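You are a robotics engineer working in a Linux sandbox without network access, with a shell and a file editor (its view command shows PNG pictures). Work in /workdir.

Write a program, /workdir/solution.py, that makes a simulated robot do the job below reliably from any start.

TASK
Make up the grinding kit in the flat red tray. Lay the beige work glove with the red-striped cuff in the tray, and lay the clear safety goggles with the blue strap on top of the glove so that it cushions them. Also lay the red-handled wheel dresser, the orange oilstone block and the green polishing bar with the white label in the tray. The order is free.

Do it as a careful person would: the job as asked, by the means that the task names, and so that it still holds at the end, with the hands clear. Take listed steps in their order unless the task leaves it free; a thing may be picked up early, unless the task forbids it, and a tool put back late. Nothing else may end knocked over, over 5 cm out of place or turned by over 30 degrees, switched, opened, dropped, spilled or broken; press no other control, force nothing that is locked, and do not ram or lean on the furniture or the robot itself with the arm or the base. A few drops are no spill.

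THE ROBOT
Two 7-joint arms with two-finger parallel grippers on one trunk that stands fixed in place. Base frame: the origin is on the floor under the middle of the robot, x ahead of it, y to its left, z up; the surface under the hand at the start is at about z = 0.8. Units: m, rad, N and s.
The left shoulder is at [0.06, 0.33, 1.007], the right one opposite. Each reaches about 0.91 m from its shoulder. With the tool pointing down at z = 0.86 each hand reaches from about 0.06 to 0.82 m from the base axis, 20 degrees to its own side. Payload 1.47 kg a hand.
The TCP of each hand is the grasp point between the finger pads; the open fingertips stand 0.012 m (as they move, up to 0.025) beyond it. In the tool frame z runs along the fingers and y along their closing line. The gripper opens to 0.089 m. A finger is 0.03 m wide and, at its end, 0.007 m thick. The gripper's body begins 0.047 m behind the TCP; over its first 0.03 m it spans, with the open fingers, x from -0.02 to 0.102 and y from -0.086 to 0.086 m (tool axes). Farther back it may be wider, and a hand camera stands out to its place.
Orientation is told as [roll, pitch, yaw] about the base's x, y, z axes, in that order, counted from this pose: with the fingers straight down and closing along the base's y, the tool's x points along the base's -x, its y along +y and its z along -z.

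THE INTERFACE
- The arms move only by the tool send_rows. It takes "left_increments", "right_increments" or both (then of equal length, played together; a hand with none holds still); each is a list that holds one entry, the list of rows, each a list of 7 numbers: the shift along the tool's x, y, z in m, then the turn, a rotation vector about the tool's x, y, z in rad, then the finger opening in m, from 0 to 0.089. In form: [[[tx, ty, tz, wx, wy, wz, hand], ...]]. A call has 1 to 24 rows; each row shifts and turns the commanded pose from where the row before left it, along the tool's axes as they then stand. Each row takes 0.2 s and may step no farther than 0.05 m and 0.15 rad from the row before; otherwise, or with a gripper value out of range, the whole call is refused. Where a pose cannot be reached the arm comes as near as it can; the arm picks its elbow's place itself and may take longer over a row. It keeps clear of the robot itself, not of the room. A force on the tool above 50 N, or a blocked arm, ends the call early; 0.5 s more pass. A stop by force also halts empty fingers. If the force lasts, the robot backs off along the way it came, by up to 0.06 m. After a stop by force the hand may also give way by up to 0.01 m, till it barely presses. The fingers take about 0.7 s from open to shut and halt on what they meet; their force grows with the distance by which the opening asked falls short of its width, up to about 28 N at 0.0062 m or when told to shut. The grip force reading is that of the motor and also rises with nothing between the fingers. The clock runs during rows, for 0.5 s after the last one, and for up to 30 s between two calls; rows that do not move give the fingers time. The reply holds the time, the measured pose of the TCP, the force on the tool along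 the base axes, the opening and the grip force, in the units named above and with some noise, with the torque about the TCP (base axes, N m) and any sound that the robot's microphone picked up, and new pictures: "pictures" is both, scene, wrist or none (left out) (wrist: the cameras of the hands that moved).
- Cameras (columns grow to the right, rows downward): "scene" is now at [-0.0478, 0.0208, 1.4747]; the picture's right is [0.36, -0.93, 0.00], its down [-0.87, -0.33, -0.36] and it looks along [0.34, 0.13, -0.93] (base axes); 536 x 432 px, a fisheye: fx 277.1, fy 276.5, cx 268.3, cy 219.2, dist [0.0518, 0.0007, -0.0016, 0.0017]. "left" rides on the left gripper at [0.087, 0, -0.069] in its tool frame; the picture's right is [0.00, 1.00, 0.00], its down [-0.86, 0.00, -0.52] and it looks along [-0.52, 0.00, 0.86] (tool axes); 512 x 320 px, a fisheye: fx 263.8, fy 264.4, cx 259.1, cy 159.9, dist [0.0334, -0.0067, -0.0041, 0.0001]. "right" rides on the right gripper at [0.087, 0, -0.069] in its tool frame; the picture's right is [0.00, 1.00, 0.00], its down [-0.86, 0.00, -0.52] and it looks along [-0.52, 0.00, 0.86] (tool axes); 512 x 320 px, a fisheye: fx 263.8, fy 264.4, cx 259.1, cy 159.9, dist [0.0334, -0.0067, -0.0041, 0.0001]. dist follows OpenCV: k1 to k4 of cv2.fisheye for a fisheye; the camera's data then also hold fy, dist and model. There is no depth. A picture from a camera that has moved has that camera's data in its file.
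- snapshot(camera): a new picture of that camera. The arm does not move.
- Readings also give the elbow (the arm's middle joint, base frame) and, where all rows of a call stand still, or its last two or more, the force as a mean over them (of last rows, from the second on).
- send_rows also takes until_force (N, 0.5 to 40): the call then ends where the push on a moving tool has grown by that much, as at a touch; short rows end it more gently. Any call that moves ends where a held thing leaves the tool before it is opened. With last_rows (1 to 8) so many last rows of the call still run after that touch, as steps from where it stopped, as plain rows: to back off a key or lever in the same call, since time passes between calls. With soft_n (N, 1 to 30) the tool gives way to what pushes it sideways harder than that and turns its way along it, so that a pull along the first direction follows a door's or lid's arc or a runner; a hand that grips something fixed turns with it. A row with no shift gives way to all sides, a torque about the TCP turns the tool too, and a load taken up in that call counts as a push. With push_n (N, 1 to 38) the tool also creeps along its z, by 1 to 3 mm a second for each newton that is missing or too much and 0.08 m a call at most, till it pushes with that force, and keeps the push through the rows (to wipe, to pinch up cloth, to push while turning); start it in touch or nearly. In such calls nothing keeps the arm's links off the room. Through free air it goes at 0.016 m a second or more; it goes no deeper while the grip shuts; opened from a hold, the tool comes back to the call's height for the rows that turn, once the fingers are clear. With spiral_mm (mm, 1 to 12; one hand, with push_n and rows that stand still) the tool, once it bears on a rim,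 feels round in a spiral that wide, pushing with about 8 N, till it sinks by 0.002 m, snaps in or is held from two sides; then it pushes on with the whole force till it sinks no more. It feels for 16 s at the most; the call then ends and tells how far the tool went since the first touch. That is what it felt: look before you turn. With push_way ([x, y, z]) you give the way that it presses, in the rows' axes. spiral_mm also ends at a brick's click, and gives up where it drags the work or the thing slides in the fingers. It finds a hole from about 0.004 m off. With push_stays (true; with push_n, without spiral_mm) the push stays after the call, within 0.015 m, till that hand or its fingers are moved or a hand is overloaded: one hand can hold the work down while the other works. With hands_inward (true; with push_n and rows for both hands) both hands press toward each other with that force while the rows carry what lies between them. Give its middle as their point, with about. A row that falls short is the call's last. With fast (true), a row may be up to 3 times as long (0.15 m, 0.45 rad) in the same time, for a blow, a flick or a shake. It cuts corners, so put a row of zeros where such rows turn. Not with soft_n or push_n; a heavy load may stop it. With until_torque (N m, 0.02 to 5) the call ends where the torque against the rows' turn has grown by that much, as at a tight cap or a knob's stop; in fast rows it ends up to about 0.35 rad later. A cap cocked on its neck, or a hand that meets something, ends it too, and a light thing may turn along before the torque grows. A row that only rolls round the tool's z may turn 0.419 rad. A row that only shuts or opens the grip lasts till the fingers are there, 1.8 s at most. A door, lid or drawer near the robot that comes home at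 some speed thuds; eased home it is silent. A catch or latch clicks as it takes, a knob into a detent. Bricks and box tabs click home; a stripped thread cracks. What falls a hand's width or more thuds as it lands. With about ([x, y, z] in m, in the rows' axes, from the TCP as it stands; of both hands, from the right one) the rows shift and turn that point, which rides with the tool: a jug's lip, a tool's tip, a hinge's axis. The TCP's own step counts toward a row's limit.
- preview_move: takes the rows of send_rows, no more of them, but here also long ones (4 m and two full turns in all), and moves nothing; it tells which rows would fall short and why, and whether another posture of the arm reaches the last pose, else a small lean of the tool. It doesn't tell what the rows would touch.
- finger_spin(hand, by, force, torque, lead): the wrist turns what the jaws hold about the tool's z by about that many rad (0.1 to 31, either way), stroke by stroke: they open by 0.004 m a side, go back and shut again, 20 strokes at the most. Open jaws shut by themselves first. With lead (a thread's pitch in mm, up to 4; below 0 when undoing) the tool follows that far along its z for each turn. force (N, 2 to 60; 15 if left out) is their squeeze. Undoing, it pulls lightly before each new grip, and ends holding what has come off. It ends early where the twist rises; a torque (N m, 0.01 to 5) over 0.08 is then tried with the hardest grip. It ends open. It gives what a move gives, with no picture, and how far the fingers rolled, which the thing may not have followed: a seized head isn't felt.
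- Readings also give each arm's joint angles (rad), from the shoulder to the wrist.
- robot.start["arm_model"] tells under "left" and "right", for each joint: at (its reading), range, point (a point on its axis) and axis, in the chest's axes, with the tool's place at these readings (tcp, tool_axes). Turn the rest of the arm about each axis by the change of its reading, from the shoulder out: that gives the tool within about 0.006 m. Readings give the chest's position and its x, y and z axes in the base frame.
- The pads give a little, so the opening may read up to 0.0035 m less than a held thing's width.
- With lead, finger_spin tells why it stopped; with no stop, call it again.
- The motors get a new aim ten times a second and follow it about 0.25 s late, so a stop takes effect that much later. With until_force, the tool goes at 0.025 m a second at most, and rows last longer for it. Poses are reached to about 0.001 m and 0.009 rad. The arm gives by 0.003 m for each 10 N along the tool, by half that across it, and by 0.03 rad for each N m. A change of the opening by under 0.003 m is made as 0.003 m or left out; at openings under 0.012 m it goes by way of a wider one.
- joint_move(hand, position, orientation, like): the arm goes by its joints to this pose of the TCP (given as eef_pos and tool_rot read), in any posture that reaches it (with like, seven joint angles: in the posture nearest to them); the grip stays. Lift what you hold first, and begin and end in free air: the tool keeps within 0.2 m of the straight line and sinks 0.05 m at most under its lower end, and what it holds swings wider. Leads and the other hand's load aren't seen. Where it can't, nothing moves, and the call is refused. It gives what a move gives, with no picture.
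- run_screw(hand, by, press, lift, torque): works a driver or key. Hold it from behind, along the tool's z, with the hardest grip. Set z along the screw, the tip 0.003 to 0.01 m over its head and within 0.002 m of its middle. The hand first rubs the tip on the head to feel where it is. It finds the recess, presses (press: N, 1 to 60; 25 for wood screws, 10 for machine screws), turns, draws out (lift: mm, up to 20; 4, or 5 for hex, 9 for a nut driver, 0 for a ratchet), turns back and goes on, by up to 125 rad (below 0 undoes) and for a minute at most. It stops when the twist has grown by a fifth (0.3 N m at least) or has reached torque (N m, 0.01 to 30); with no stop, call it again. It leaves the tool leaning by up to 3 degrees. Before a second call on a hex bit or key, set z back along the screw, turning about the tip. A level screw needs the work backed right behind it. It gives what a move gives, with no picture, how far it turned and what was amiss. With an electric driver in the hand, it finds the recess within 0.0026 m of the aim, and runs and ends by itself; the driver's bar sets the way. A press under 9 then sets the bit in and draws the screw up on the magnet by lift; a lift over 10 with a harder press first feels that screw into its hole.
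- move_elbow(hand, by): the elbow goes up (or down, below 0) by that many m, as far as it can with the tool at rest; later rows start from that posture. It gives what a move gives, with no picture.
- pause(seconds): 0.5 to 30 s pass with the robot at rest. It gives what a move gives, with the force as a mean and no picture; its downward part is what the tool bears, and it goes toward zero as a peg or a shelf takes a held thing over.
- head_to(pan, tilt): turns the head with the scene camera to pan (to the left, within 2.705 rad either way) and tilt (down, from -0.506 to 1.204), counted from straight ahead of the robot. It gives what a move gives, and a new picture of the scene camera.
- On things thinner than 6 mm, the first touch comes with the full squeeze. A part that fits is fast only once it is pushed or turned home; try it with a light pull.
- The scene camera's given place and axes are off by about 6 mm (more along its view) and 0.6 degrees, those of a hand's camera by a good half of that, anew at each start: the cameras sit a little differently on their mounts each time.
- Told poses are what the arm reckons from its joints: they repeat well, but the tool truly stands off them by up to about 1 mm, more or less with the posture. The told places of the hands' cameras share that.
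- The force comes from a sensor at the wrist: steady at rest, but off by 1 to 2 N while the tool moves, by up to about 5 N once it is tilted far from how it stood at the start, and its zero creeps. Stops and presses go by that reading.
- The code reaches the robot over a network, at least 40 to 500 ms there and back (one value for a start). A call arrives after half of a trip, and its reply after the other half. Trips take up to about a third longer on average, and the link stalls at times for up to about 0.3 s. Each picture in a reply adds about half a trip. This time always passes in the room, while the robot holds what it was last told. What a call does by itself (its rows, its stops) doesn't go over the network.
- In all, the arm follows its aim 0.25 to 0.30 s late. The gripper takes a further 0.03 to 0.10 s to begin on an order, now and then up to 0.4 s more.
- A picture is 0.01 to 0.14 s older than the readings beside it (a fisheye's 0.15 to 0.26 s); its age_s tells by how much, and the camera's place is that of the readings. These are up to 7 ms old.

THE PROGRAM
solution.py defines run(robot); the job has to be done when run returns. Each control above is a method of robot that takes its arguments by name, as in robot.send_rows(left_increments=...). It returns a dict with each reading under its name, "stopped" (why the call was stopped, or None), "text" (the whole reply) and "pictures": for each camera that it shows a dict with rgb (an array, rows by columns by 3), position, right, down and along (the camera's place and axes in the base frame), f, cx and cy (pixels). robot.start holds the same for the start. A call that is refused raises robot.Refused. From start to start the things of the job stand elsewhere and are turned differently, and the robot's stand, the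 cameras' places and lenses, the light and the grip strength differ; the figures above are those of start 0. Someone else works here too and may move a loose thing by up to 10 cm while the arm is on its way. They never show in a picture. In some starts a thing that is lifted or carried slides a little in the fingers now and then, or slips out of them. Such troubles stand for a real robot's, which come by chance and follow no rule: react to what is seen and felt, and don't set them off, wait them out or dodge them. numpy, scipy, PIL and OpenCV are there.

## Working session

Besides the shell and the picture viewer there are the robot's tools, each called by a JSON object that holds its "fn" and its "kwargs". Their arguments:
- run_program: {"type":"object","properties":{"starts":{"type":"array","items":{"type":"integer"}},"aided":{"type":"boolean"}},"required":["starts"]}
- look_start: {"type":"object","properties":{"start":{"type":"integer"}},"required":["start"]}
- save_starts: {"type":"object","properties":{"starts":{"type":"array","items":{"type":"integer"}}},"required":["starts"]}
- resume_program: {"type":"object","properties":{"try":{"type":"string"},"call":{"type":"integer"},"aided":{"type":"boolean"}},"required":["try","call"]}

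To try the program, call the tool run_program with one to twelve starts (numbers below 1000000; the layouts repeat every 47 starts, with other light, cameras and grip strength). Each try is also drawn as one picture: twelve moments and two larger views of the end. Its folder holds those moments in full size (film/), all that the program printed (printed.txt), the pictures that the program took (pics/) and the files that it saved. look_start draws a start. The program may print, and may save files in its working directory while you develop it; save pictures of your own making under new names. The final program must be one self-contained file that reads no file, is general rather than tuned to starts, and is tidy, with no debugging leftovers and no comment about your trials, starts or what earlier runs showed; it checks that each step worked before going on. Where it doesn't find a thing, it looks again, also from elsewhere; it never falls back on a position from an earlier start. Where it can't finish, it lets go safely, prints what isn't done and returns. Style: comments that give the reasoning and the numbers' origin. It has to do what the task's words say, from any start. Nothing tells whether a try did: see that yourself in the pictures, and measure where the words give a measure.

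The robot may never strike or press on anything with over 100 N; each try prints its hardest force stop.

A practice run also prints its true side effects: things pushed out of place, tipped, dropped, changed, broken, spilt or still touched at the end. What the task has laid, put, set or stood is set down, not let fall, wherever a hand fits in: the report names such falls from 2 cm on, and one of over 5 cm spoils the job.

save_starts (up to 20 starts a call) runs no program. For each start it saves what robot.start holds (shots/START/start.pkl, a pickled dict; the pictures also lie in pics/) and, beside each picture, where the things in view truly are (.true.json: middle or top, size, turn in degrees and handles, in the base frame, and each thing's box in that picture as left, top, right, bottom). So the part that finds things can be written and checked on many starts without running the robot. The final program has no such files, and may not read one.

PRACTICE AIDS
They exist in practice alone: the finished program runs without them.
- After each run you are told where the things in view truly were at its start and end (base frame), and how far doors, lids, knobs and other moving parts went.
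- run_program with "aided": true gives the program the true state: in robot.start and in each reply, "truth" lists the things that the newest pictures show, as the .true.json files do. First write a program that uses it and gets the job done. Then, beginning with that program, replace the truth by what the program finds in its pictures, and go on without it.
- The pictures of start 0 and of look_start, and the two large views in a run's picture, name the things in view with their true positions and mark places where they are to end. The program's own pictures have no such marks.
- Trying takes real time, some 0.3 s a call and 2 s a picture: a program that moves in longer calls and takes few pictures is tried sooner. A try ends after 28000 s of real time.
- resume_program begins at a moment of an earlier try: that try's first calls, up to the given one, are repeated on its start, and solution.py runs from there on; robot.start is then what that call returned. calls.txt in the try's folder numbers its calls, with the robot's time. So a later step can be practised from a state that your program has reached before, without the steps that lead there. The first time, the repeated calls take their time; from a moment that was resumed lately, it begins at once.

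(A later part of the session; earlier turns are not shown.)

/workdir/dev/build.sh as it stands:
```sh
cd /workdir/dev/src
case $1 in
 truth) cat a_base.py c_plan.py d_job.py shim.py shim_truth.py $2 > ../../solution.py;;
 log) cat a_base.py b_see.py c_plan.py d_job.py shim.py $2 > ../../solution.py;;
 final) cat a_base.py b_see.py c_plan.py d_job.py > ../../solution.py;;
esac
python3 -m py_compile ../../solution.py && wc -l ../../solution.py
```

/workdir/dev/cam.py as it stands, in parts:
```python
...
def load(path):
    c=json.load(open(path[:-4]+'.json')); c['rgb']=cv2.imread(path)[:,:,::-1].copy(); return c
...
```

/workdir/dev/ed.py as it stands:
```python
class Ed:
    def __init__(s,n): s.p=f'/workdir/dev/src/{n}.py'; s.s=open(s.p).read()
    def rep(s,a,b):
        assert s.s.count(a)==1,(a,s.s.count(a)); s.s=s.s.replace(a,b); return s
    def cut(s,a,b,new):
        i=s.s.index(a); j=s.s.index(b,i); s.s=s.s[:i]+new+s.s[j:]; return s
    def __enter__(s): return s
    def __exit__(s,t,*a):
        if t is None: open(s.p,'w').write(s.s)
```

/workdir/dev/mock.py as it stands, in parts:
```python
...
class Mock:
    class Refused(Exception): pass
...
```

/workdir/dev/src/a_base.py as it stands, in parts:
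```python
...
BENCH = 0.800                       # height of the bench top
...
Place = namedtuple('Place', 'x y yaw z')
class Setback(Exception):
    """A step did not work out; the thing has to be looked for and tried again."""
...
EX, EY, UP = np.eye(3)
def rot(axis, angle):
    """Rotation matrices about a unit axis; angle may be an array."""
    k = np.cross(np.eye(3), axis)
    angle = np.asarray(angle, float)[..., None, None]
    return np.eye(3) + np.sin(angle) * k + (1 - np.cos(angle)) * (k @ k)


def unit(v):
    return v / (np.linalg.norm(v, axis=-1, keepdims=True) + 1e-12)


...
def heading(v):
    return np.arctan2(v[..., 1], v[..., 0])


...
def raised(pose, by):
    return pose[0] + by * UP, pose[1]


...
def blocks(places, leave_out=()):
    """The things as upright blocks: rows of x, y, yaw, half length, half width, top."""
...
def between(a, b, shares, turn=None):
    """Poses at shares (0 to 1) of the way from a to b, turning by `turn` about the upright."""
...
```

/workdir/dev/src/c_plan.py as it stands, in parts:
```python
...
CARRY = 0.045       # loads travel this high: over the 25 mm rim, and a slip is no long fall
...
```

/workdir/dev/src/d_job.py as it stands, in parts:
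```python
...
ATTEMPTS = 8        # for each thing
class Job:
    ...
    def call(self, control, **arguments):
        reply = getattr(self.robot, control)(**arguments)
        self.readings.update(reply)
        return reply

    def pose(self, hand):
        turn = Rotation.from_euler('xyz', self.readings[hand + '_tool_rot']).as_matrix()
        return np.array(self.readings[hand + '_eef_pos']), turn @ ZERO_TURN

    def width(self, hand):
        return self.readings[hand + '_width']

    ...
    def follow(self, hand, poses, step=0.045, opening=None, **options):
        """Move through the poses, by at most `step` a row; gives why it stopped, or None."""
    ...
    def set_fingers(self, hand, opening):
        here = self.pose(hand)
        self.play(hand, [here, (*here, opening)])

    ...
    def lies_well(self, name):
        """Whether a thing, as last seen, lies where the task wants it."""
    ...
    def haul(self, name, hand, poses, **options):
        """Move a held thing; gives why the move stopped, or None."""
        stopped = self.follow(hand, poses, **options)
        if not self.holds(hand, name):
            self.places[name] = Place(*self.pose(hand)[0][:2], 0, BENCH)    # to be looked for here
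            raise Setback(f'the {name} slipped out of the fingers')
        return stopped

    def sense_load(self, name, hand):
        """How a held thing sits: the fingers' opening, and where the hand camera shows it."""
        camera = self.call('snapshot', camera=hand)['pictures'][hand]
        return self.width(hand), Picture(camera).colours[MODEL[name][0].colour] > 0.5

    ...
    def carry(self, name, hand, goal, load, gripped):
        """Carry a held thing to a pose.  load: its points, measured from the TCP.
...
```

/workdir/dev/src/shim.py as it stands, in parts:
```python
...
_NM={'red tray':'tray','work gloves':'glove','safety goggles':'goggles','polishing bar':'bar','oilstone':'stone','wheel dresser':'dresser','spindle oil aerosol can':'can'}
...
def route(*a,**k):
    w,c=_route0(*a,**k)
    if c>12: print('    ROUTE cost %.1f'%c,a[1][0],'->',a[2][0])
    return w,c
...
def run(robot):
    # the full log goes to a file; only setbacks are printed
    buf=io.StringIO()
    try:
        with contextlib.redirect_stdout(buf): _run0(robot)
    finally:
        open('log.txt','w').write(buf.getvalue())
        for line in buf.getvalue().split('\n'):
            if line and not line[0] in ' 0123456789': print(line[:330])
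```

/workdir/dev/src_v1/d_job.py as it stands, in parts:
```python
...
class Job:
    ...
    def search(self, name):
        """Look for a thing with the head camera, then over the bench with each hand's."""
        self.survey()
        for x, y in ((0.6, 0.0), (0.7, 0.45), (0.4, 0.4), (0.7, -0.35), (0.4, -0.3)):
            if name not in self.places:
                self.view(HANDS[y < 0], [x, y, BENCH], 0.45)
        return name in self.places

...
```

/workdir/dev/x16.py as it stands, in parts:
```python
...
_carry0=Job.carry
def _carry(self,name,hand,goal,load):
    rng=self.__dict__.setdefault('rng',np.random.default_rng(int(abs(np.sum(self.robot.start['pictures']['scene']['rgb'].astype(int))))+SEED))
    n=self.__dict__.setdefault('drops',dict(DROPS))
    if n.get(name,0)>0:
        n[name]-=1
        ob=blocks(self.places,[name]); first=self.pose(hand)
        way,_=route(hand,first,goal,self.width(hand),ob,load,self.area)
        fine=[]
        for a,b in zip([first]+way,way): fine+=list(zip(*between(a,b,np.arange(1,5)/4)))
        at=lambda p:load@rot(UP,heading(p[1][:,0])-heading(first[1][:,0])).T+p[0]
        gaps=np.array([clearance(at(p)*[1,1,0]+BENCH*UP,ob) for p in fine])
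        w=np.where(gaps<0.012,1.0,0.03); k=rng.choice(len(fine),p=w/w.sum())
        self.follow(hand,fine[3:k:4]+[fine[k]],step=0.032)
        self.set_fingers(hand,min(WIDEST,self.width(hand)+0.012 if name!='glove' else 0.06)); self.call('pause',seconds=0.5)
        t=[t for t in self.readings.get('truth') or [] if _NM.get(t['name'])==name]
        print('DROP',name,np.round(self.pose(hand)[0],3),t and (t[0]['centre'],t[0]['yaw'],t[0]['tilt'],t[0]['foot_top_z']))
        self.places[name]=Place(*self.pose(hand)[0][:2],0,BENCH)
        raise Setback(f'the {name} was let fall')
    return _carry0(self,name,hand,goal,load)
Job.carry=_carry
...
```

```bash
cd /workdir/dev; python3 - <<'E'
from ed import Ed
with Ed('d_job') as e:
    e.cut('    def sense_load','    def move_thing','''    def carry(self, name, hand, goal, load, gripped):
        """Carry a held thing to a pose.  load: its points, measured from the TCP.

        A thing that has slid down in the fingers would drag the light tray along.  A slide
        of 10 mm shows as about 1 mm in the opening, so that is compared with the one it
        was `gripped` at before each stretch, and after a slide the way goes on higher.
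        """
        obstacles, first = blocks(self.places, [name]), self.pose(hand)
        for higher in (0.0, 0.03):
            start = raised(self.pose(hand), higher)
            points = load @ rot(UP, heading(start[1][:, 0]) - heading(first[1][:, 0])).T
            way, _ = route(hand, start, raised(goal, higher), gripped, obstacles, points, self.area)
            for stretch in np.array_split(np.arange(len(way)), len(way) // 7 + 1):
                slid = not higher and abs(self.width(hand) - gripped) > 0.0011
                if slid or self.haul(name, hand, [way[i] for i in stretch], step=0.032):
                    break
            else:
                return
        raise Setback(f'the way with the {name} is barred')

''')
    e.rep('''        gripped = self.sense_load(name, hand)
        del self.places[name]
        self.haul(name, hand, [raised(self.pose(hand), CARRY)], step=0.012)
''','''        gripped, lift = self.width(hand), CARRY + 0.01 * (name == 'goggles')    # they pass over tools
        del self.places[name]
        self.haul(name, hand, [raised(self.pose(hand), lift)], step=0.012)
''')
    e.rep("BENCH + CARRY + higher - target.z","BENCH + lift + higher - target.z")
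    e.rep("self.sense_load('glove', hand))","self.width(hand))")
with Ed('shim') as e:
    e.cut('_sense0=','_route0=route','')
E
cat > x17.py <<'E'

# practice only: the glove is let fall (or turned over) on purpose, to test the recovery; the run ends after the glove
class _Done(Exception): pass
_carry0=Job.carry
def _carry(self,name,hand,goal,load,gripped):
    rng=self.__dict__.setdefault('rng',np.random.default_rng(int(abs(np.sum(self.robot.start['pictures']['scene']['rgb'].astype(int))))+SEED))
    n=self.__dict__.setdefault('drops',[DROPS])
    if n[0]>0:
        n[0]-=1
        ob=blocks(self.places,[name]); first=self.pose(hand)
        if n[0]==DROPS-1 and rng.random()<FLIP:
            v=first[1][:,1]*[1,1,0]; v=unit(v)*np.sign(v@load.mean(0)*-1)      # the glove's +v
            low=raised(first,-0.095); self.follow(hand,[low],step=0.012); self.follow(hand,[(low[0]-0.1*v,low[1])],step=0.012); kind='FLIP'
        else:
            way,_=route(hand,first,goal,self.width(hand),ob,load,self.area)
            fine=[]
            for a,b in zip([first]+way,way): fine+=list(zip(*between(a,b,np.arange(1,5)/4)))
            k=rng.integers(-len(fine)//3,len(fine)); kind='DROP'
            if k<0: self.follow(hand,[raised(first,-rng.uniform(0,0.09))],step=0.015)
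            else: self.follow(hand,fine[3:k:4]+[fine[k]],step=0.032)
        self.set_fingers(hand,0.05); self.call('pause',seconds=0.5)
        t=[t for t in self.readings.get('truth') or [] if _NM.get(t['name'])==name]
        print(kind,np.round(self.pose(hand)[0],2),t and (t[0]['centre'][:2],t[0]['yaw'],t[0]['tilt'],t[0]['foot_top_z'][1]))
        self.places[name]=Place(*self.pose(hand)[0][:2],0,BENCH)
        raise self.robot.Refused('.') if 0 else Setback('.')
    return _carry0(self,name,hand,goal,load,gripped)
Job.carry=_carry
_put0=Job.put
def _put(self,name):
    if name!='glove': print('Glove:',self.lies_well('glove'),'glove' in self.laid,self.attempts['glove']); raise _Done
    return _put0(self,name)
Job.put=_put
_work0=Job.work
def _work(self):
    try: _work0(self)
    except _Done: pass
Job.work=_work
SEED=0; DROPS=3; FLIP=0.25; ATTEMPTS=14
E
sed -i "s/print(line\[:330\])/print(line[:330]) if line not in ('Setback: .','Not done: bar, stone, dresser, goggles') else 0/" src/shim.py
sed -i 's/def _carry(self,name,hand,goal,load):/def _carry(self,name,hand,goal,load,gripped):/; s/return _carry0(self,name,hand,goal,load)$/return _carry0(self,name,hand,goal,load,gripped)/' x16.py
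bash build.sh log ../x17.py
```

```text
1629 ../../solution.py
```

{"fn": "run_program", "kwargs": {"starts": [0,1,2,3,5,6,8,10,13,15,17,18], "aided": true}}

```text
start 0: the program ran to its end; ended at 479 s after 197 calls; force stops 0; side effects: none; picture: runs/032_start0/film.png
truly, at the start (base frame, m): work gloves middle [0.363, 0.539, 0.813], turned -88.0 degrees; tray top [0.49, 0.048, 0.802], turned 150.0 degrees; safety goggles middle [0.667, 0.585, 0.837], turned -85.0 degrees; wheel dresser middle [0.37, -0.283, 0.812], turned -146.0 degrees; oilstone middle [0.736, -0.239, 0.81], turned 0.0 degrees; polishing bar middle [0.616, 0.376, 0.815], turned -163.0 degrees; red tray middle [0.49, 0.048, 0.812], turned 150.0 degrees; spindle oil aerosol can middle [0.6, 0.83, 0.92], turned 60.0 degrees
truly, at the end (base frame, m): work gloves middle [0.47, 0.121, 0.816], turned -29.0 degrees; tray top [0.49, 0.048, 0.802], turned 150.0 degrees; safety goggles middle [0.667, 0.585, 0.837], turned -85.0 degrees; wheel dresser middle [0.37, -0.283, 0.812], turned -146.0 degrees; oilstone middle [0.736, -0.239, 0.81], turned 0.0 degrees; polishing bar middle [0.619, 0.377, 0.815], turned -165.0 degrees; red tray middle [0.49, 0.048, 0.812], turned 150.0 degrees
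DROP [0.46 0.22 0.98] ([0.393, 0.287], -64.0, 7, 0.877)
DROP [0.46 0.23 0.98] ([0.397, 0.29], -64.0, 8, 0.873)
DROP [0.48 0.2  0.98] ([0.437, 0.268], -69.0, 5, 0.882)
Glove: True True 11

start 1: the program ran to its end; ended at 398 s after 155 calls; force stops 0; side effects: none; picture: runs/032_start1/film.png
truly, at the start (base frame, m): work gloves middle [0.457, 0.437, 0.813], turned 53.0 degrees; tray top [0.676, -0.052, 0.802], turned 10.0 degrees; safety goggles middle [0.768, 0.412, 0.837], turned 74.0 degrees; wheel dresser middle [0.532, -0.34, 0.812], turned 11.0 degrees; oilstone middle [0.772, -0.309, 0.81], turned 173.0 degrees; polishing bar middle [0.685, 0.196, 0.815], turned -26.0 degrees; red tray middle [0.676, -0.052, 0.812], turned 10.0 degrees
truly, at the end (base frame, m): work gloves middle [0.712, 0.001, 0.816], turned -171.0 degrees; tray top [0.676, -0.054, 0.802], turned 10.0 degrees; safety goggles middle [0.768, 0.412, 0.837], turned 74.0 degrees; wheel dresser middle [0.532, -0.34, 0.812], turned 11.0 degrees; oilstone middle [0.772, -0.309, 0.81], turned 173.0 degrees; polishing bar middle [0.685, 0.196, 0.815], turned -26.0 degrees; red tray middle [0.676, -0.054, 0.812], turned 10.0 degrees
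DROP [0.51 0.01 0.98] ([0.606, -0.034], -177.0, 0, 0.829)
DROP [ 0.51 -0.03  0.98] ([0.605, -0.042], 169.0, 0, 0.829)
DROP [ 0.54 -0.02  0.98] ([0.615, -0.043], 163.0, 0, 0.829)
Glove: True True 6

start 2: the program ran to its end; ended at 285 s after 135 calls; force stops 0; side effects: none; picture: runs/032_start2/film.png
truly, at the start (base frame, m): work gloves middle [0.503, 0.3, 0.813], turned 50.0 degrees; tray top [0.623, -0.16, 0.802], turned -90.0 degrees; safety goggles middle [0.797, 0.354, 0.837], turned -8.0 degrees; wheel dresser middle [0.425, -0.455, 0.812], turned 175.0 degrees; oilstone middle [0.842, -0.445, 0.81], turned 103.0 degrees; polishing bar middle [0.725, 0.148, 0.815], turned 84.0 degrees; red tray middle [0.623, -0.16, 0.812], turned -90.0 degrees
truly, at the end (base frame, m): work gloves middle [0.676, -0.117, 0.816], turned 87.0 degrees; tray top [0.631, -0.169, 0.802], turned -91.0 degrees; safety goggles middle [0.797, 0.354, 0.837], turned -8.0 degrees; wheel dresser middle [0.425, -0.455, 0.812], turned 175.0 degrees; oilstone middle [0.842, -0.445, 0.81], turned 103.0 degrees; polishing bar middle [0.725, 0.148, 0.815], turned 84.0 degrees; red tray middle [0.631, -0.169, 0.812], turned -91.0 degrees
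DROP [0.62 0.24 0.98] ([0.57, 0.2], 53.0, 0, 0.826)
DROP [0.63 0.27 0.91] ([0.578, 0.184], 41.0, 13, 0.901)
DROP [ 0.7  -0.02  0.98] ([0.689, -0.098], 84.0, 0, 0.829)
Glove: True True 6

start 3: the program ran to its end; ended at 544 s after 215 calls; force stops 0; side effects: none; picture: runs/032_start3/film.png
truly, at the start (base frame, m): work gloves middle [0.417, 0.233, 0.813], turned 174.0 degrees; tray top [0.568, -0.107, 0.802], turned -1.0 degrees; safety goggles middle [0.477, 0.438, 0.837], turned 23.0 degrees; wheel dresser middle [0.362, -0.338, 0.812], turned -168.0 degrees; oilstone middle [0.814, -0.398, 0.81], turned 107.0 degrees; polishing bar middle [0.721, 0.214, 0.815], turned 168.0 degrees; red tray middle [0.568, -0.107, 0.812], turned -1.0 degrees
truly, at the end (base frame, m): work gloves middle [0.511, -0.066, 0.816], turned 178.0 degrees; tray top [0.568, -0.108, 0.802], turned -1.0 degrees; safety goggles middle [0.477, 0.438, 0.837], turned 23.0 degrees; wheel dresser middle [0.362, -0.338, 0.812], turned -168.0 degrees; oilstone middle [0.814, -0.398, 0.81], turned 107.0 degrees; polishing bar middle [0.721, 0.214, 0.815], turned 168.0 degrees; red tray middle [0.568, -0.108, 0.812], turned -1.0 degrees
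DROP [0.35 0.16 0.98] ([0.418, 0.133], 169.0, 0, 0.826)
DROP [0.33 0.16 0.94] ([0.407, 0.135], 169.0, 0, 0.826)
DROP [0.32 0.16 0.94] ([0.418, 0.12], 159.0, 6, 0.87)
Setback: the fingers did not close on the glove
Glove: True True 14

start 5: the program ran to its end; ended at 374 s after 159 calls; force stops 0; side effects: none; picture: runs/032_start5/film.png
truly, at the start (base frame, m): work gloves middle [0.463, 0.413, 0.813], turned -74.0 degrees; tray top [0.688, -0.1, 0.802], turned -88.0 degrees; safety goggles middle [0.814, 0.489, 0.837], turned -146.0 degrees; wheel dresser middle [0.634, -0.362, 0.812], turned 13.0 degrees; oilstone middle [0.758, -0.37, 0.81], turned 90.0 degrees; polishing bar middle [0.764, 0.196, 0.815], turned 115.0 degrees; red tray middle [0.688, -0.1, 0.812], turned -88.0 degrees
truly, at the end (base frame, m): work gloves middle [0.746, -0.049, 0.816], turned 88.0 degrees; tray top [0.705, -0.101, 0.802], turned -90.0 degrees; safety goggles middle [0.814, 0.489, 0.837], turned -146.0 degrees; wheel dresser middle [0.634, -0.362, 0.812], turned 13.0 degrees; oilstone middle [0.758, -0.371, 0.81], turned 90.0 degrees; polishing bar middle [0.799, 0.208, 0.815], turned 129.0 degrees; red tray middle [0.705, -0.101, 0.812], turned -90.0 degrees
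FLIP [0.39 0.31 0.88] ([0.38, 0.421], -101.0, 4, 0.873)
DROP [0.71 0.01 0.98] ([0.751, 0.032], -146.0, 6, 0.879)
DROP [ 0.69 -0.04  0.98] ([0.733, -0.09], 144.0, 20, 0.883)
Glove: True True 7

start 6: the program ran to its end; ended at 278 s after 127 calls; force stops 0; side effects: none; picture: runs/032_start6/film.png
truly, at the start (base frame, m): work gloves middle [0.43, 0.329, 0.813], turned 76.0 degrees; tray top [0.516, -0.146, 0.802], turned 2.0 degrees; safety goggles middle [0.803, 0.307, 0.837], turned 50.0 degrees; wheel dresser middle [0.568, -0.406, 0.812], turned 148.0 degrees; oilstone middle [0.83, -0.21, 0.81], turned -109.0 degrees; polishing bar middle [0.812, 0.076, 0.815], turned 117.0 degrees; red tray middle [0.516, -0.146, 0.812], turned 2.0 degrees
truly, at the end (base frame, m): work gloves middle [0.482, -0.139, 0.816], turned 166.0 degrees; tray top [0.516, -0.146, 0.802], turned 2.0 degrees; safety goggles middle [0.803, 0.307, 0.837], turned 50.0 degrees; wheel dresser middle [0.568, -0.406, 0.812], turned 148.0 degrees; oilstone middle [0.83, -0.21, 0.81], turned -109.0 degrees; polishing bar middle [0.812, 0.076, 0.815], turned 117.0 degrees; red tray middle [0.516, -0.146, 0.812], turned 2.0 degrees
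FLIP [0.56 0.38 0.88] ([0.512, 0.293], 63.0, 66, 0.916)
DROP [0.51 0.21 0.98] ([0.447, 0.272], -42.0, 0, 0.826)
DROP [0.52 0.2  0.9 ] ([0.437, 0.28], -61.0, 2, 0.895)
Glove: True True 6

start 8: the program ran to its end; ended at 340 s after 152 calls; force stops 0; side effects: none; picture: runs/032_start8/film.png
truly, at the start (base frame, m): work gloves middle [0.475, 0.135, 0.813], turned 156.0 degrees; tray top [0.562, -0.214, 0.802], turned 89.0 degrees; safety goggles middle [0.679, 0.436, 0.837], turned 81.0 degrees; wheel dresser middle [0.325, -0.349, 0.812], turned 99.0 degrees; oilstone middle [0.823, -0.297, 0.81], turned -100.0 degrees; polishing bar middle [0.771, 0.048, 0.815], turned -104.0 degrees; red tray middle [0.562, -0.214, 0.812], turned 89.0 degrees
truly, at the end (base frame, m): work gloves middle [0.523, -0.171, 0.816], turned -89.0 degrees; tray top [0.562, -0.214, 0.802], turned 89.0 degrees; safety goggles middle [0.679, 0.436, 0.837], turned 81.0 degrees; wheel dresser middle [0.325, -0.349, 0.812], turned 99.0 degrees; oilstone middle [0.823, -0.297, 0.81], turned -100.0 degrees; polishing bar middle [0.771, 0.048, 0.815], turned -104.0 degrees; red tray middle [0.562, -0.214, 0.812], turned 89.0 degrees
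DROP [0.4  0.17 0.98] ([0.462, 0.121], 150.0, 0, 0.826)
DROP [ 0.58 -0.08  0.98] ([0.564, -0.147], 88.0, 0, 0.829)
DROP [ 0.59 -0.06  0.98] ([0.571, -0.142], 78.0, 15, 0.872)
Glove: True True 6

start 10: the program ran to its end; ended at 345 s after 137 calls; force stops 0; side effects: none; picture: runs/032_start10/film.png
truly, at the start (base frame, m): work gloves middle [0.539, 0.402, 0.813], turned 94.0 degrees; tray top [0.612, -0.069, 0.802], turned 176.0 degrees; safety goggles middle [0.818, 0.453, 0.837], turned -119.0 degrees; wheel dresser middle [0.604, -0.298, 0.812], turned 170.0 degrees; oilstone middle [0.81, -0.323, 0.81], turned 170.0 degrees; polishing bar middle [0.715, 0.236, 0.815], turned -110.0 degrees; red tray middle [0.612, -0.069, 0.812], turned 176.0 degrees
truly, at the end (base frame, m): work gloves middle [0.656, -0.03, 0.816], turned 175.0 degrees; tray top [0.612, -0.069, 0.802], turned 176.0 degrees; safety goggles middle [0.818, 0.453, 0.837], turned -119.0 degrees; wheel dresser middle [0.604, -0.298, 0.812], turned 170.0 degrees; oilstone middle [0.81, -0.323, 0.81], turned 170.0 degrees; polishing bar middle [0.715, 0.236, 0.815], turned -110.0 degrees; red tray middle [0.612, -0.069, 0.812], turned 176.0 degrees
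FLIP [0.65 0.49 0.88] ([0.632, 0.374], 69.0, 2, 0.882)
DROP [0.66 0.47 0.96] ([0.592, 0.408], 52.0, 0, 0.826)
DROP [ 0.46 -0.01  0.98] ([0.546, -0.019], 174.0, 0, 0.829)
Glove: True True 6

start 13: the program ran to its end; ended at 389 s after 176 calls; force stops 0; side effects: none; picture: runs/032_start13/film.png
truly, at the start (base frame, m): work gloves middle [0.492, 0.552, 0.813], turned -113.0 degrees; tray top [0.65, -0.026, 0.802], turned -88.0 degrees; safety goggles middle [0.742, 0.511, 0.837], turned 170.0 degrees; wheel dresser middle [0.42, -0.14, 0.812], turned 66.0 degrees; oilstone middle [0.788, -0.339, 0.81], turned 92.0 degrees; polishing bar middle [0.672, 0.267, 0.815], turned 103.0 degrees; red tray middle [0.65, -0.026, 0.812], turned -88.0 degrees
truly, at the end (base frame, m): work gloves middle [0.597, -0.075, 0.816], turned 91.0 degrees; tray top [0.65, -0.026, 0.802], turned -88.0 degrees; safety goggles middle [0.742, 0.511, 0.837], turned 170.0 degrees; wheel dresser middle [0.42, -0.14, 0.812], turned 66.0 degrees; oilstone middle [0.788, -0.339, 0.81], turned 92.0 degrees; polishing bar middle [0.672, 0.267, 0.815], turned 103.0 degrees; red tray middle [0.65, -0.026, 0.812], turned -88.0 degrees
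DROP [0.44 0.46 0.97] ([0.5, 0.529], -124.0, 0, 0.826)
Setback: the glove slipped out of the fingers
DROP [0.4  0.47 0.98] ([0.483, 0.523], -156.0, 6, 0.864)
DROP [0.59 0.16 0.98] ([0.659, 0.082], 118.0, 14, 0.891)
Glove: True True 9

start 15: the program ran to its end; ended at 648 s after 250 calls; force stops 0; side effects: dresser on the floor; tray was pushed out of place; work gloves was dropped, not set down; picture: runs/032_start15/film.png
truly, at the start (base frame, m): work gloves middle [0.55, 0.436, 0.813], turned -73.0 degrees; tray top [0.547, -0.123, 0.802], turned 5.0 degrees; safety goggles middle [0.791, 0.447, 0.837], turned 18.0 degrees; wheel dresser middle [0.488, -0.411, 0.812], turned -20.0 degrees; oilstone middle [0.833, -0.387, 0.81], turned 28.0 degrees; polishing bar middle [0.801, 0.165, 0.815], turned 80.0 degrees; red tray middle [0.547, -0.123, 0.812], turned 5.0 degrees
truly, at the end (base frame, m): work gloves middle [0.516, -0.285, 0.823], turned 164.0 degrees; tray top [0.536, -0.411, 0.802], turned -10.0 degrees; safety goggles middle [0.791, 0.447, 0.837], turned 18.0 degrees; wheel dresser middle [-0.157, -0.712, 0.022], turned 32.0 degrees; oilstone middle [0.833, -0.387, 0.81], turned 28.0 degrees; polishing bar middle [0.801, 0.165, 0.815], turned 80.0 degrees; red tray middle [0.536, -0.411, 0.812], turned -10.0 degrees
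DROP [0.55 0.29 0.98] ([0.546, 0.395], -101.0, 6, 0.864)
DROP [0.53 0.29 0.89] ([0.563, 0.399], -122.0, 2, 0.894)
DROP [0.41 0.01 0.98] ([0.474, 0.025], -179.0, 6, 0.869)
Glove: False False 14
Not done: glove, bar, stone, goggles

start 17: the program ran to its end; ended at 302 s after 134 calls; force stops 0; side effects: none; picture: runs/032_start17/film.png
truly, at the start (base frame, m): work gloves middle [0.491, 0.302, 0.813], turned 36.0 degrees; tray top [0.56, -0.081, 0.802], turned 17.0 degrees; safety goggles middle [0.776, 0.507, 0.837], turned -33.0 degrees; wheel dresser middle [0.598, -0.414, 0.812], turned 174.0 degrees; oilstone middle [0.78, -0.387, 0.81], turned 118.0 degrees; polishing bar middle [0.844, 0.273, 0.815], turned -38.0 degrees; red tray middle [0.56, -0.081, 0.812], turned 17.0 degrees
truly, at the end (base frame, m): work gloves middle [0.499, -0.052, 0.816], turned 16.0 degrees; tray top [0.56, -0.081, 0.802], turned 17.0 degrees; safety goggles middle [0.776, 0.507, 0.837], turned -33.0 degrees; wheel dresser middle [0.598, -0.414, 0.812], turned 174.0 degrees; oilstone middle [0.78, -0.387, 0.81], turned 118.0 degrees; polishing bar middle [0.844, 0.273, 0.815], turned -38.0 degrees; red tray middle [0.56, -0.081, 0.812], turned 17.0 degrees
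FLIP [0.63 0.27 0.88] ([0.523, 0.217], 15.0, 8, 0.877)
DROP [0.63 0.24 0.98] ([0.56, 0.232], -4.0, 9, 0.864)
DROP [0.65 0.22 0.94] ([0.555, 0.276], -21.0, 0, 0.826)
Glove: True True 6

start 18: the program ran to its end; ended at 492 s after 217 calls; force stops 0; side effects: none; picture: runs/032_start18/film.png
truly, at the start (base frame, m): work gloves middle [0.467, 0.35, 0.813], turned -100.0 degrees; tray top [0.652, -0.008, 0.802], turned -170.0 degrees; safety goggles middle [0.598, 0.642, 0.837], turned -106.0 degrees; wheel dresser middle [0.436, -0.377, 0.812], turned 159.0 degrees; oilstone middle [0.669, -0.343, 0.81], turned 135.0 degrees; polishing bar middle [0.682, 0.454, 0.815], turned -138.0 degrees; red tray middle [0.652, -0.008, 0.812], turned -170.0 degrees; spindle oil aerosol can middle [0.65, 0.801, 0.92], turned 60.0 degrees
truly, at the end (base frame, m): work gloves middle [0.574, 0.293, 0.827], turned -163.0 degrees; tray top [0.652, -0.008, 0.802], turned -170.0 degrees; safety goggles middle [0.598, 0.642, 0.837], turned -106.0 degrees; wheel dresser middle [0.436, -0.377, 0.812], turned 159.0 degrees; oilstone middle [0.669, -0.343, 0.81], turned 135.0 degrees; polishing bar middle [0.682, 0.454, 0.815], turned -138.0 degrees; red tray middle [0.652, -0.008, 0.812], turned -170.0 degrees
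FLIP [0.34 0.29 0.88] ([0.378, 0.401], -128.0, 7, 0.883)
DROP [0.31 0.33 0.94] ([0.38, 0.402], -157.0, 0, 0.829)
DROP [0.44 0.14 0.98] ([0.499, 0.164], -167.0, 2, 0.865)
Glove: False False 14
Not done: glove, bar, stone, dresser, goggles
```

```bash
cd /workdir/dev; cat > t25.py <<'E'
import re,glob,sys,numpy as np
for f in sorted(glob.glob('/workdir/runs/%s/log.txt'%sys.argv[1])):
    L=open(f).read().split('\n'); 
    def tr(i,step):
        while 0<=i<len(L):
            m=re.search(r'PICTURE.* glove\((\S+) (\S+) (\S+) z\S+-(\S+) t(\d+)\)',L[i])
            if m:
                t=re.search(r'tray\((\S+) (\S+)',L[i]); return [float(x) for x in m.groups()]+([float(x) for x in t.groups()] if t else [0,0])
            i+=step
    for i,l in enumerate(L):
        if 'FREE glove' in l:
            n=[float(x) for x in re.findall(r'-?\d+\.\d*',l.replace('np.float64',''))]
            a,b=tr(i,-1),tr(i,1)
            if 'None' in l or not b: print(f[18:25],'none'); continue
            d=np.array(n[5:7])-n[:2]; c,s=np.cos(n[2]),np.sin(n[2]); r=np.array(b[:2])-a[:2]
            zs=[float(re.search(r'p \[[^,]*, [^,]*, ([^\]]*)\]',x).group(1)) for x in L[i:i+9] if 'lower<slide' in x or 'press_along<slide' in x]
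            print(f[18:25],'z%.3f c%.0f'%(n[3],n[4]),'move u%4.0f v%4.0f t%4.0f'%((c*d[0]+s*d[1])*1e3,(c*d[1]-s*d[0])*1e3,np.degrees(n[7]-n[2])),'at',(np.array(n[9:11])*1e3).astype(int),'tip',[round((z-.8)*1e3) for z in zs],'| t%d %.0f -> t%d %.0f'%(a[4],(a[3]-.8)*1e3,b[4],(b[3]-.8)*1e3),'real u%.0f v%.0f t%.0f'%((c*r[0]+s*r[1])*1e3,(c*r[1]-s*r[0])*1e3,(b[2]-a[2]+180)%360-180),'tray %.0f'%(np.hypot(a[5]-b[5],a[6]-b[6])*1e3) if np.hypot(a[5]-b[5],a[6]-b[6])>0.003 else '')
E
python3 t25.py '032_*' | sed 's/start//; s/  */ /g'
```

```text
0/ z0.832 c6 move u-138 v 58 t 0 at [-80 0] tip [49, 40] | t7 77 -> t14 57 real u-47 v10 t0 
0/ z0.832 c5 move u-111 v 46 t 0 at [-15 0] tip [57, 45] | t14 57 -> t0 26 real u-85 v33 t-3 
0/ z0.832 c6 move u-138 v 57 t 0 at [-45 0] tip [54, 44] | t8 73 -> t14 59 real u-44 v9 t-5 
0/ z0.832 c4 move u-139 v 57 t 0 at [-15 0] tip [57, 45] | t14 59 -> t0 26 real u-103 v42 t-2 
0/ z0.832 c8 move u-139 v 57 t -20 at [-80 0] tip [56, 43] | t5 82 -> t15 65 real u-36 v22 t3 
0/ z0.832 c5 move u-165 v 68 t 0 at [-15 0] tip [58, 45] | t15 65 -> t0 26 real u-109 v57 t4 
0/ z0.800 c2 move u -42 v -43 t 0 at [-15 0] tip [45, 45] | t0 26 -> t0 26 real u-36 v-40 t0 
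1/ z0.802 c2 move u -30 v 1 t 0 at [-14 -3] tip [50, 50] | t0 29 -> t0 29 real u-26 v2 t0 
1/ z0.802 c2 move u -27 v -11 t 20 at [-14 -3] tip [50, 50] | t0 29 -> t0 29 real u-21 v-11 t14 
10 z0.832 c2 move u 0 v 60 t 0 at [-15 0] tip [81, 59] | t13 64 -> t20 63 real u4 v11 t-4 
10 z0.832 c2 move u 0 v 60 t 0 at [-15 0] tip [81, 58] | t20 63 -> t0 26 real u1 v33 t-6 
13 z0.832 c5 move u 23 v 56 t 20 at [-15 0] tip [65, 46] | t6 64 -> t0 26 real u8 v22 t-7 
13 z0.832 c4 move u 45 v 111 t 0 at [-15 0] tip [70, 45] | t6 64 -> t0 26 real u26 v36 t-6 
13 z0.832 c3 move u -63 v 64 t -20 at [-16 3] tip [81, 61] | t14 91 -> t0 53 real u-13 v56 t-8 
13 z0.802 c2 move u -30 v -1 t -20 at [-15 0] tip [48, 48] | t0 53 -> t0 29 real u-18 v3 t-15 
15 z0.832 c4 move u 24 v 55 t 20 at [-15 0] tip [63, 45] | t6 64 -> t0 26 real u12 v24 t-6 
15 z0.832 c4 move u 139 v 57 t 0 at [-15 0] tip [71, 45] | t13 64 -> t0 26 real u48 v-2 t-6 
15 z0.832 c12 move u -58 v 138 t 0 at [-15 32] tip [74, 28] | t6 69 -> t3 68 real u-16 v-2 t-12 tray 4
15 z0.825 c11 move u -57 v 138 t 0 at [-44 32] tip [71, 54] | t3 68 -> t0 64 real u-43 v107 t-6 tray 114
15 z0.825 c12 move u -58 v 138 t 0 at [-45 35] tip [69, 54] | t0 64 -> t2 65 real u-44 v108 t-8 tray 116
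15 z0.825 c16 move u -85 v 85 t 0 at [-45 35] tip [67, 34] | t2 65 -> t11 56 real u-5 v23 t6 tray 4
15 z0.825 c10 move u -35 v 83 t 0 at [-45 35] tip [56, 48] | t11 56 -> t24 56 real u-21 v56 t4 tray 58
15 z0.825 c27 move u 0 v-150 t 0 at [ 50 -42] tip [70, 22] | t24 56 -> t13 55 real u-1 v-0 t0 
15 z0.825 c28 move u -0 v-149 t 0 at [ 50 -42] tip [66, 22] | t13 55 -> t12 56 real u0 v-0 t0 
15 z0.825 c28 move u 0 v-150 t 0 at [ 50 -42] tip [66, 22] | t12 56 -> t14 55 real u0 v-0 t0 
15 none
17 z0.832 c2 move u -0 v 60 t 0 at [-15 0] tip [72, 64] | t12 64 -> t0 26 real u18 v22 t-6 
17 z0.832 c2 move u -23 v 56 t 0 at [-15 0] tip [67, 47] | t9 64 -> t0 26 real u-5 v1 t0 
18 z0.832 c3 move u -0 v 120 t 0 at [-15 0] tip [77, 42] | t17 68 -> t4 30 real u-9 v3 t-25 
18 z0.800 c4 move u -58 v 139 t 0 at [-15 0] tip [45, 44] | t0 29 -> t0 26 real u-48 v133 t0 
18 z0.832 c13 move u -64 v -64 t 0 at [-15 0] tip [75, 61] | t2 65 -> t20 63 real u-63 v-86 t11 
18 z0.832 c5 move u -27 v 12 t -20 at [-15 0] tip [73, 65] | t20 63 -> t20 64 real u-8 v-3 t-2 
18 z0.832 c5 move u -28 v 11 t -20 at [-15 0] tip [74, 65] | t20 64 -> t20 64 real u-6 v-5 t-2 
18 z0.832 c5 move u -21 v 22 t -20 at [-15 0] tip [73, 64] | t20 64 -> t20 64 real u2 v-1 t-2 
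18 z0.832 c5 move u -56 v 23 t 0 at [-15 0] tip [73, 62] | t20 64 -> t20 64 real u-5 v-0 t0 
18 z0.832 c5 move u -56 v 23 t 0 at [-15 0] tip [74, 62] | t20 64 -> t20 64 real u-5 v-1 t0 
18 z0.832 c5 move u -55 v 24 t 0 at [-15 0] tip [74, 63] | t20 64 -> t20 64 real u-3 v-1 t0 
18 z0.832 c4 move u -56 v 23 t 0 at [-15 0] tip [73, 62] | t20 64 -> t20 64 real u-9 v-2 t0 
18 none
2/ z0.832 c4 move u 23 v 55 t 20 at [-15 0] tip [66, 45] | t13 64 -> t0 26 real u3 v1 t-1 
2/ z0.800 c4 move u 0 v 60 t 0 at [-15 0] tip [45, 45] | t0 26 -> t0 26 real u1 v58 t0 
3/ z0.832 c10 move u 55 v -24 t 20 at [-15 0] tip [79, 72] | t6 70 -> t20 63 real u70 v-26 t12 
3/ z0.832 c6 move u -27 v -11 t 0 at [-15 0] tip [71, 63] | t20 63 -> t20 63 real u-20 v-11 t5 
3/ z0.832 c4 move u 21 v 21 t 0 at [-15 0] tip [70, 66] | t20 63 -> t20 63 real u15 v8 t-2 
3/ z0.832 c5 move u -28 v 11 t 0 at [-15 0] tip [71, 61] | t20 63 -> t19 63 real u-3 v-1 t1 
3/ z0.832 c4 move u -28 v 12 t 0 at [-15 0] tip [71, 63] | t19 63 -> t19 63 real u-5 v-2 t0 
3/ z0.832 c4 move u -28 v 12 t 0 at [-15 0] tip [69, 63] | t19 63 -> t20 63 real u-4 v-0 t0 
3/ z0.832 c4 move u 21 v 21 t 0 at [-15 0] tip [72, 65] | t20 63 -> t19 64 real u10 v3 t-5 
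3/ z0.832 c5 move u 21 v 21 t 20 at [-15 0] tip [69, 60] | t19 64 -> t4 33 real u18 v24 t0 
3/ z0.800 c2 move u -21 v -21 t 0 at [-15 0] tip [45, 44] | t0 26 -> t0 26 real u-19 v-20 t0 
5/ z0.832 c12 move u 138 v 58 t 40 at [ 54 -11] tip [71, 52] | t6 79 -> t0 29 real u113 v44 t37 
5/ z0.832 c6 move u 23 v 56 t -60 at [0 6] tip [76, 68] | t20 83 -> t0 29 real u-1 v42 t-9 
5/ z0.825 c6 move u 12 v 28 t -40 at [-15 3] tip [50, 50] | t0 29 -> t0 29 real u18 v23 t-36 
6/ z0.832 c2 move u -0 v 60 t 0 at [-15 0] tip [70, 62] | t13 64 -> t0 26 real u8 v16 t-4 
6/ z0.832 c2 move u -0 v 60 t 0 at [-15 0] tip [72, 45] | t13 64 -> t0 26 real u0 v-1 t1 
8/ z0.832 c5 move u -27 v 11 t 0 at [-14 3] tip [83, 77] | t15 72 -> t0 29 real u-21 v47 t-5 
8/ z0.802 c2 move u -23 v -55 t 0 at [-12 6] tip [52, 51] | t0 29 -> t0 29 real u-22 v-54 t0 
```

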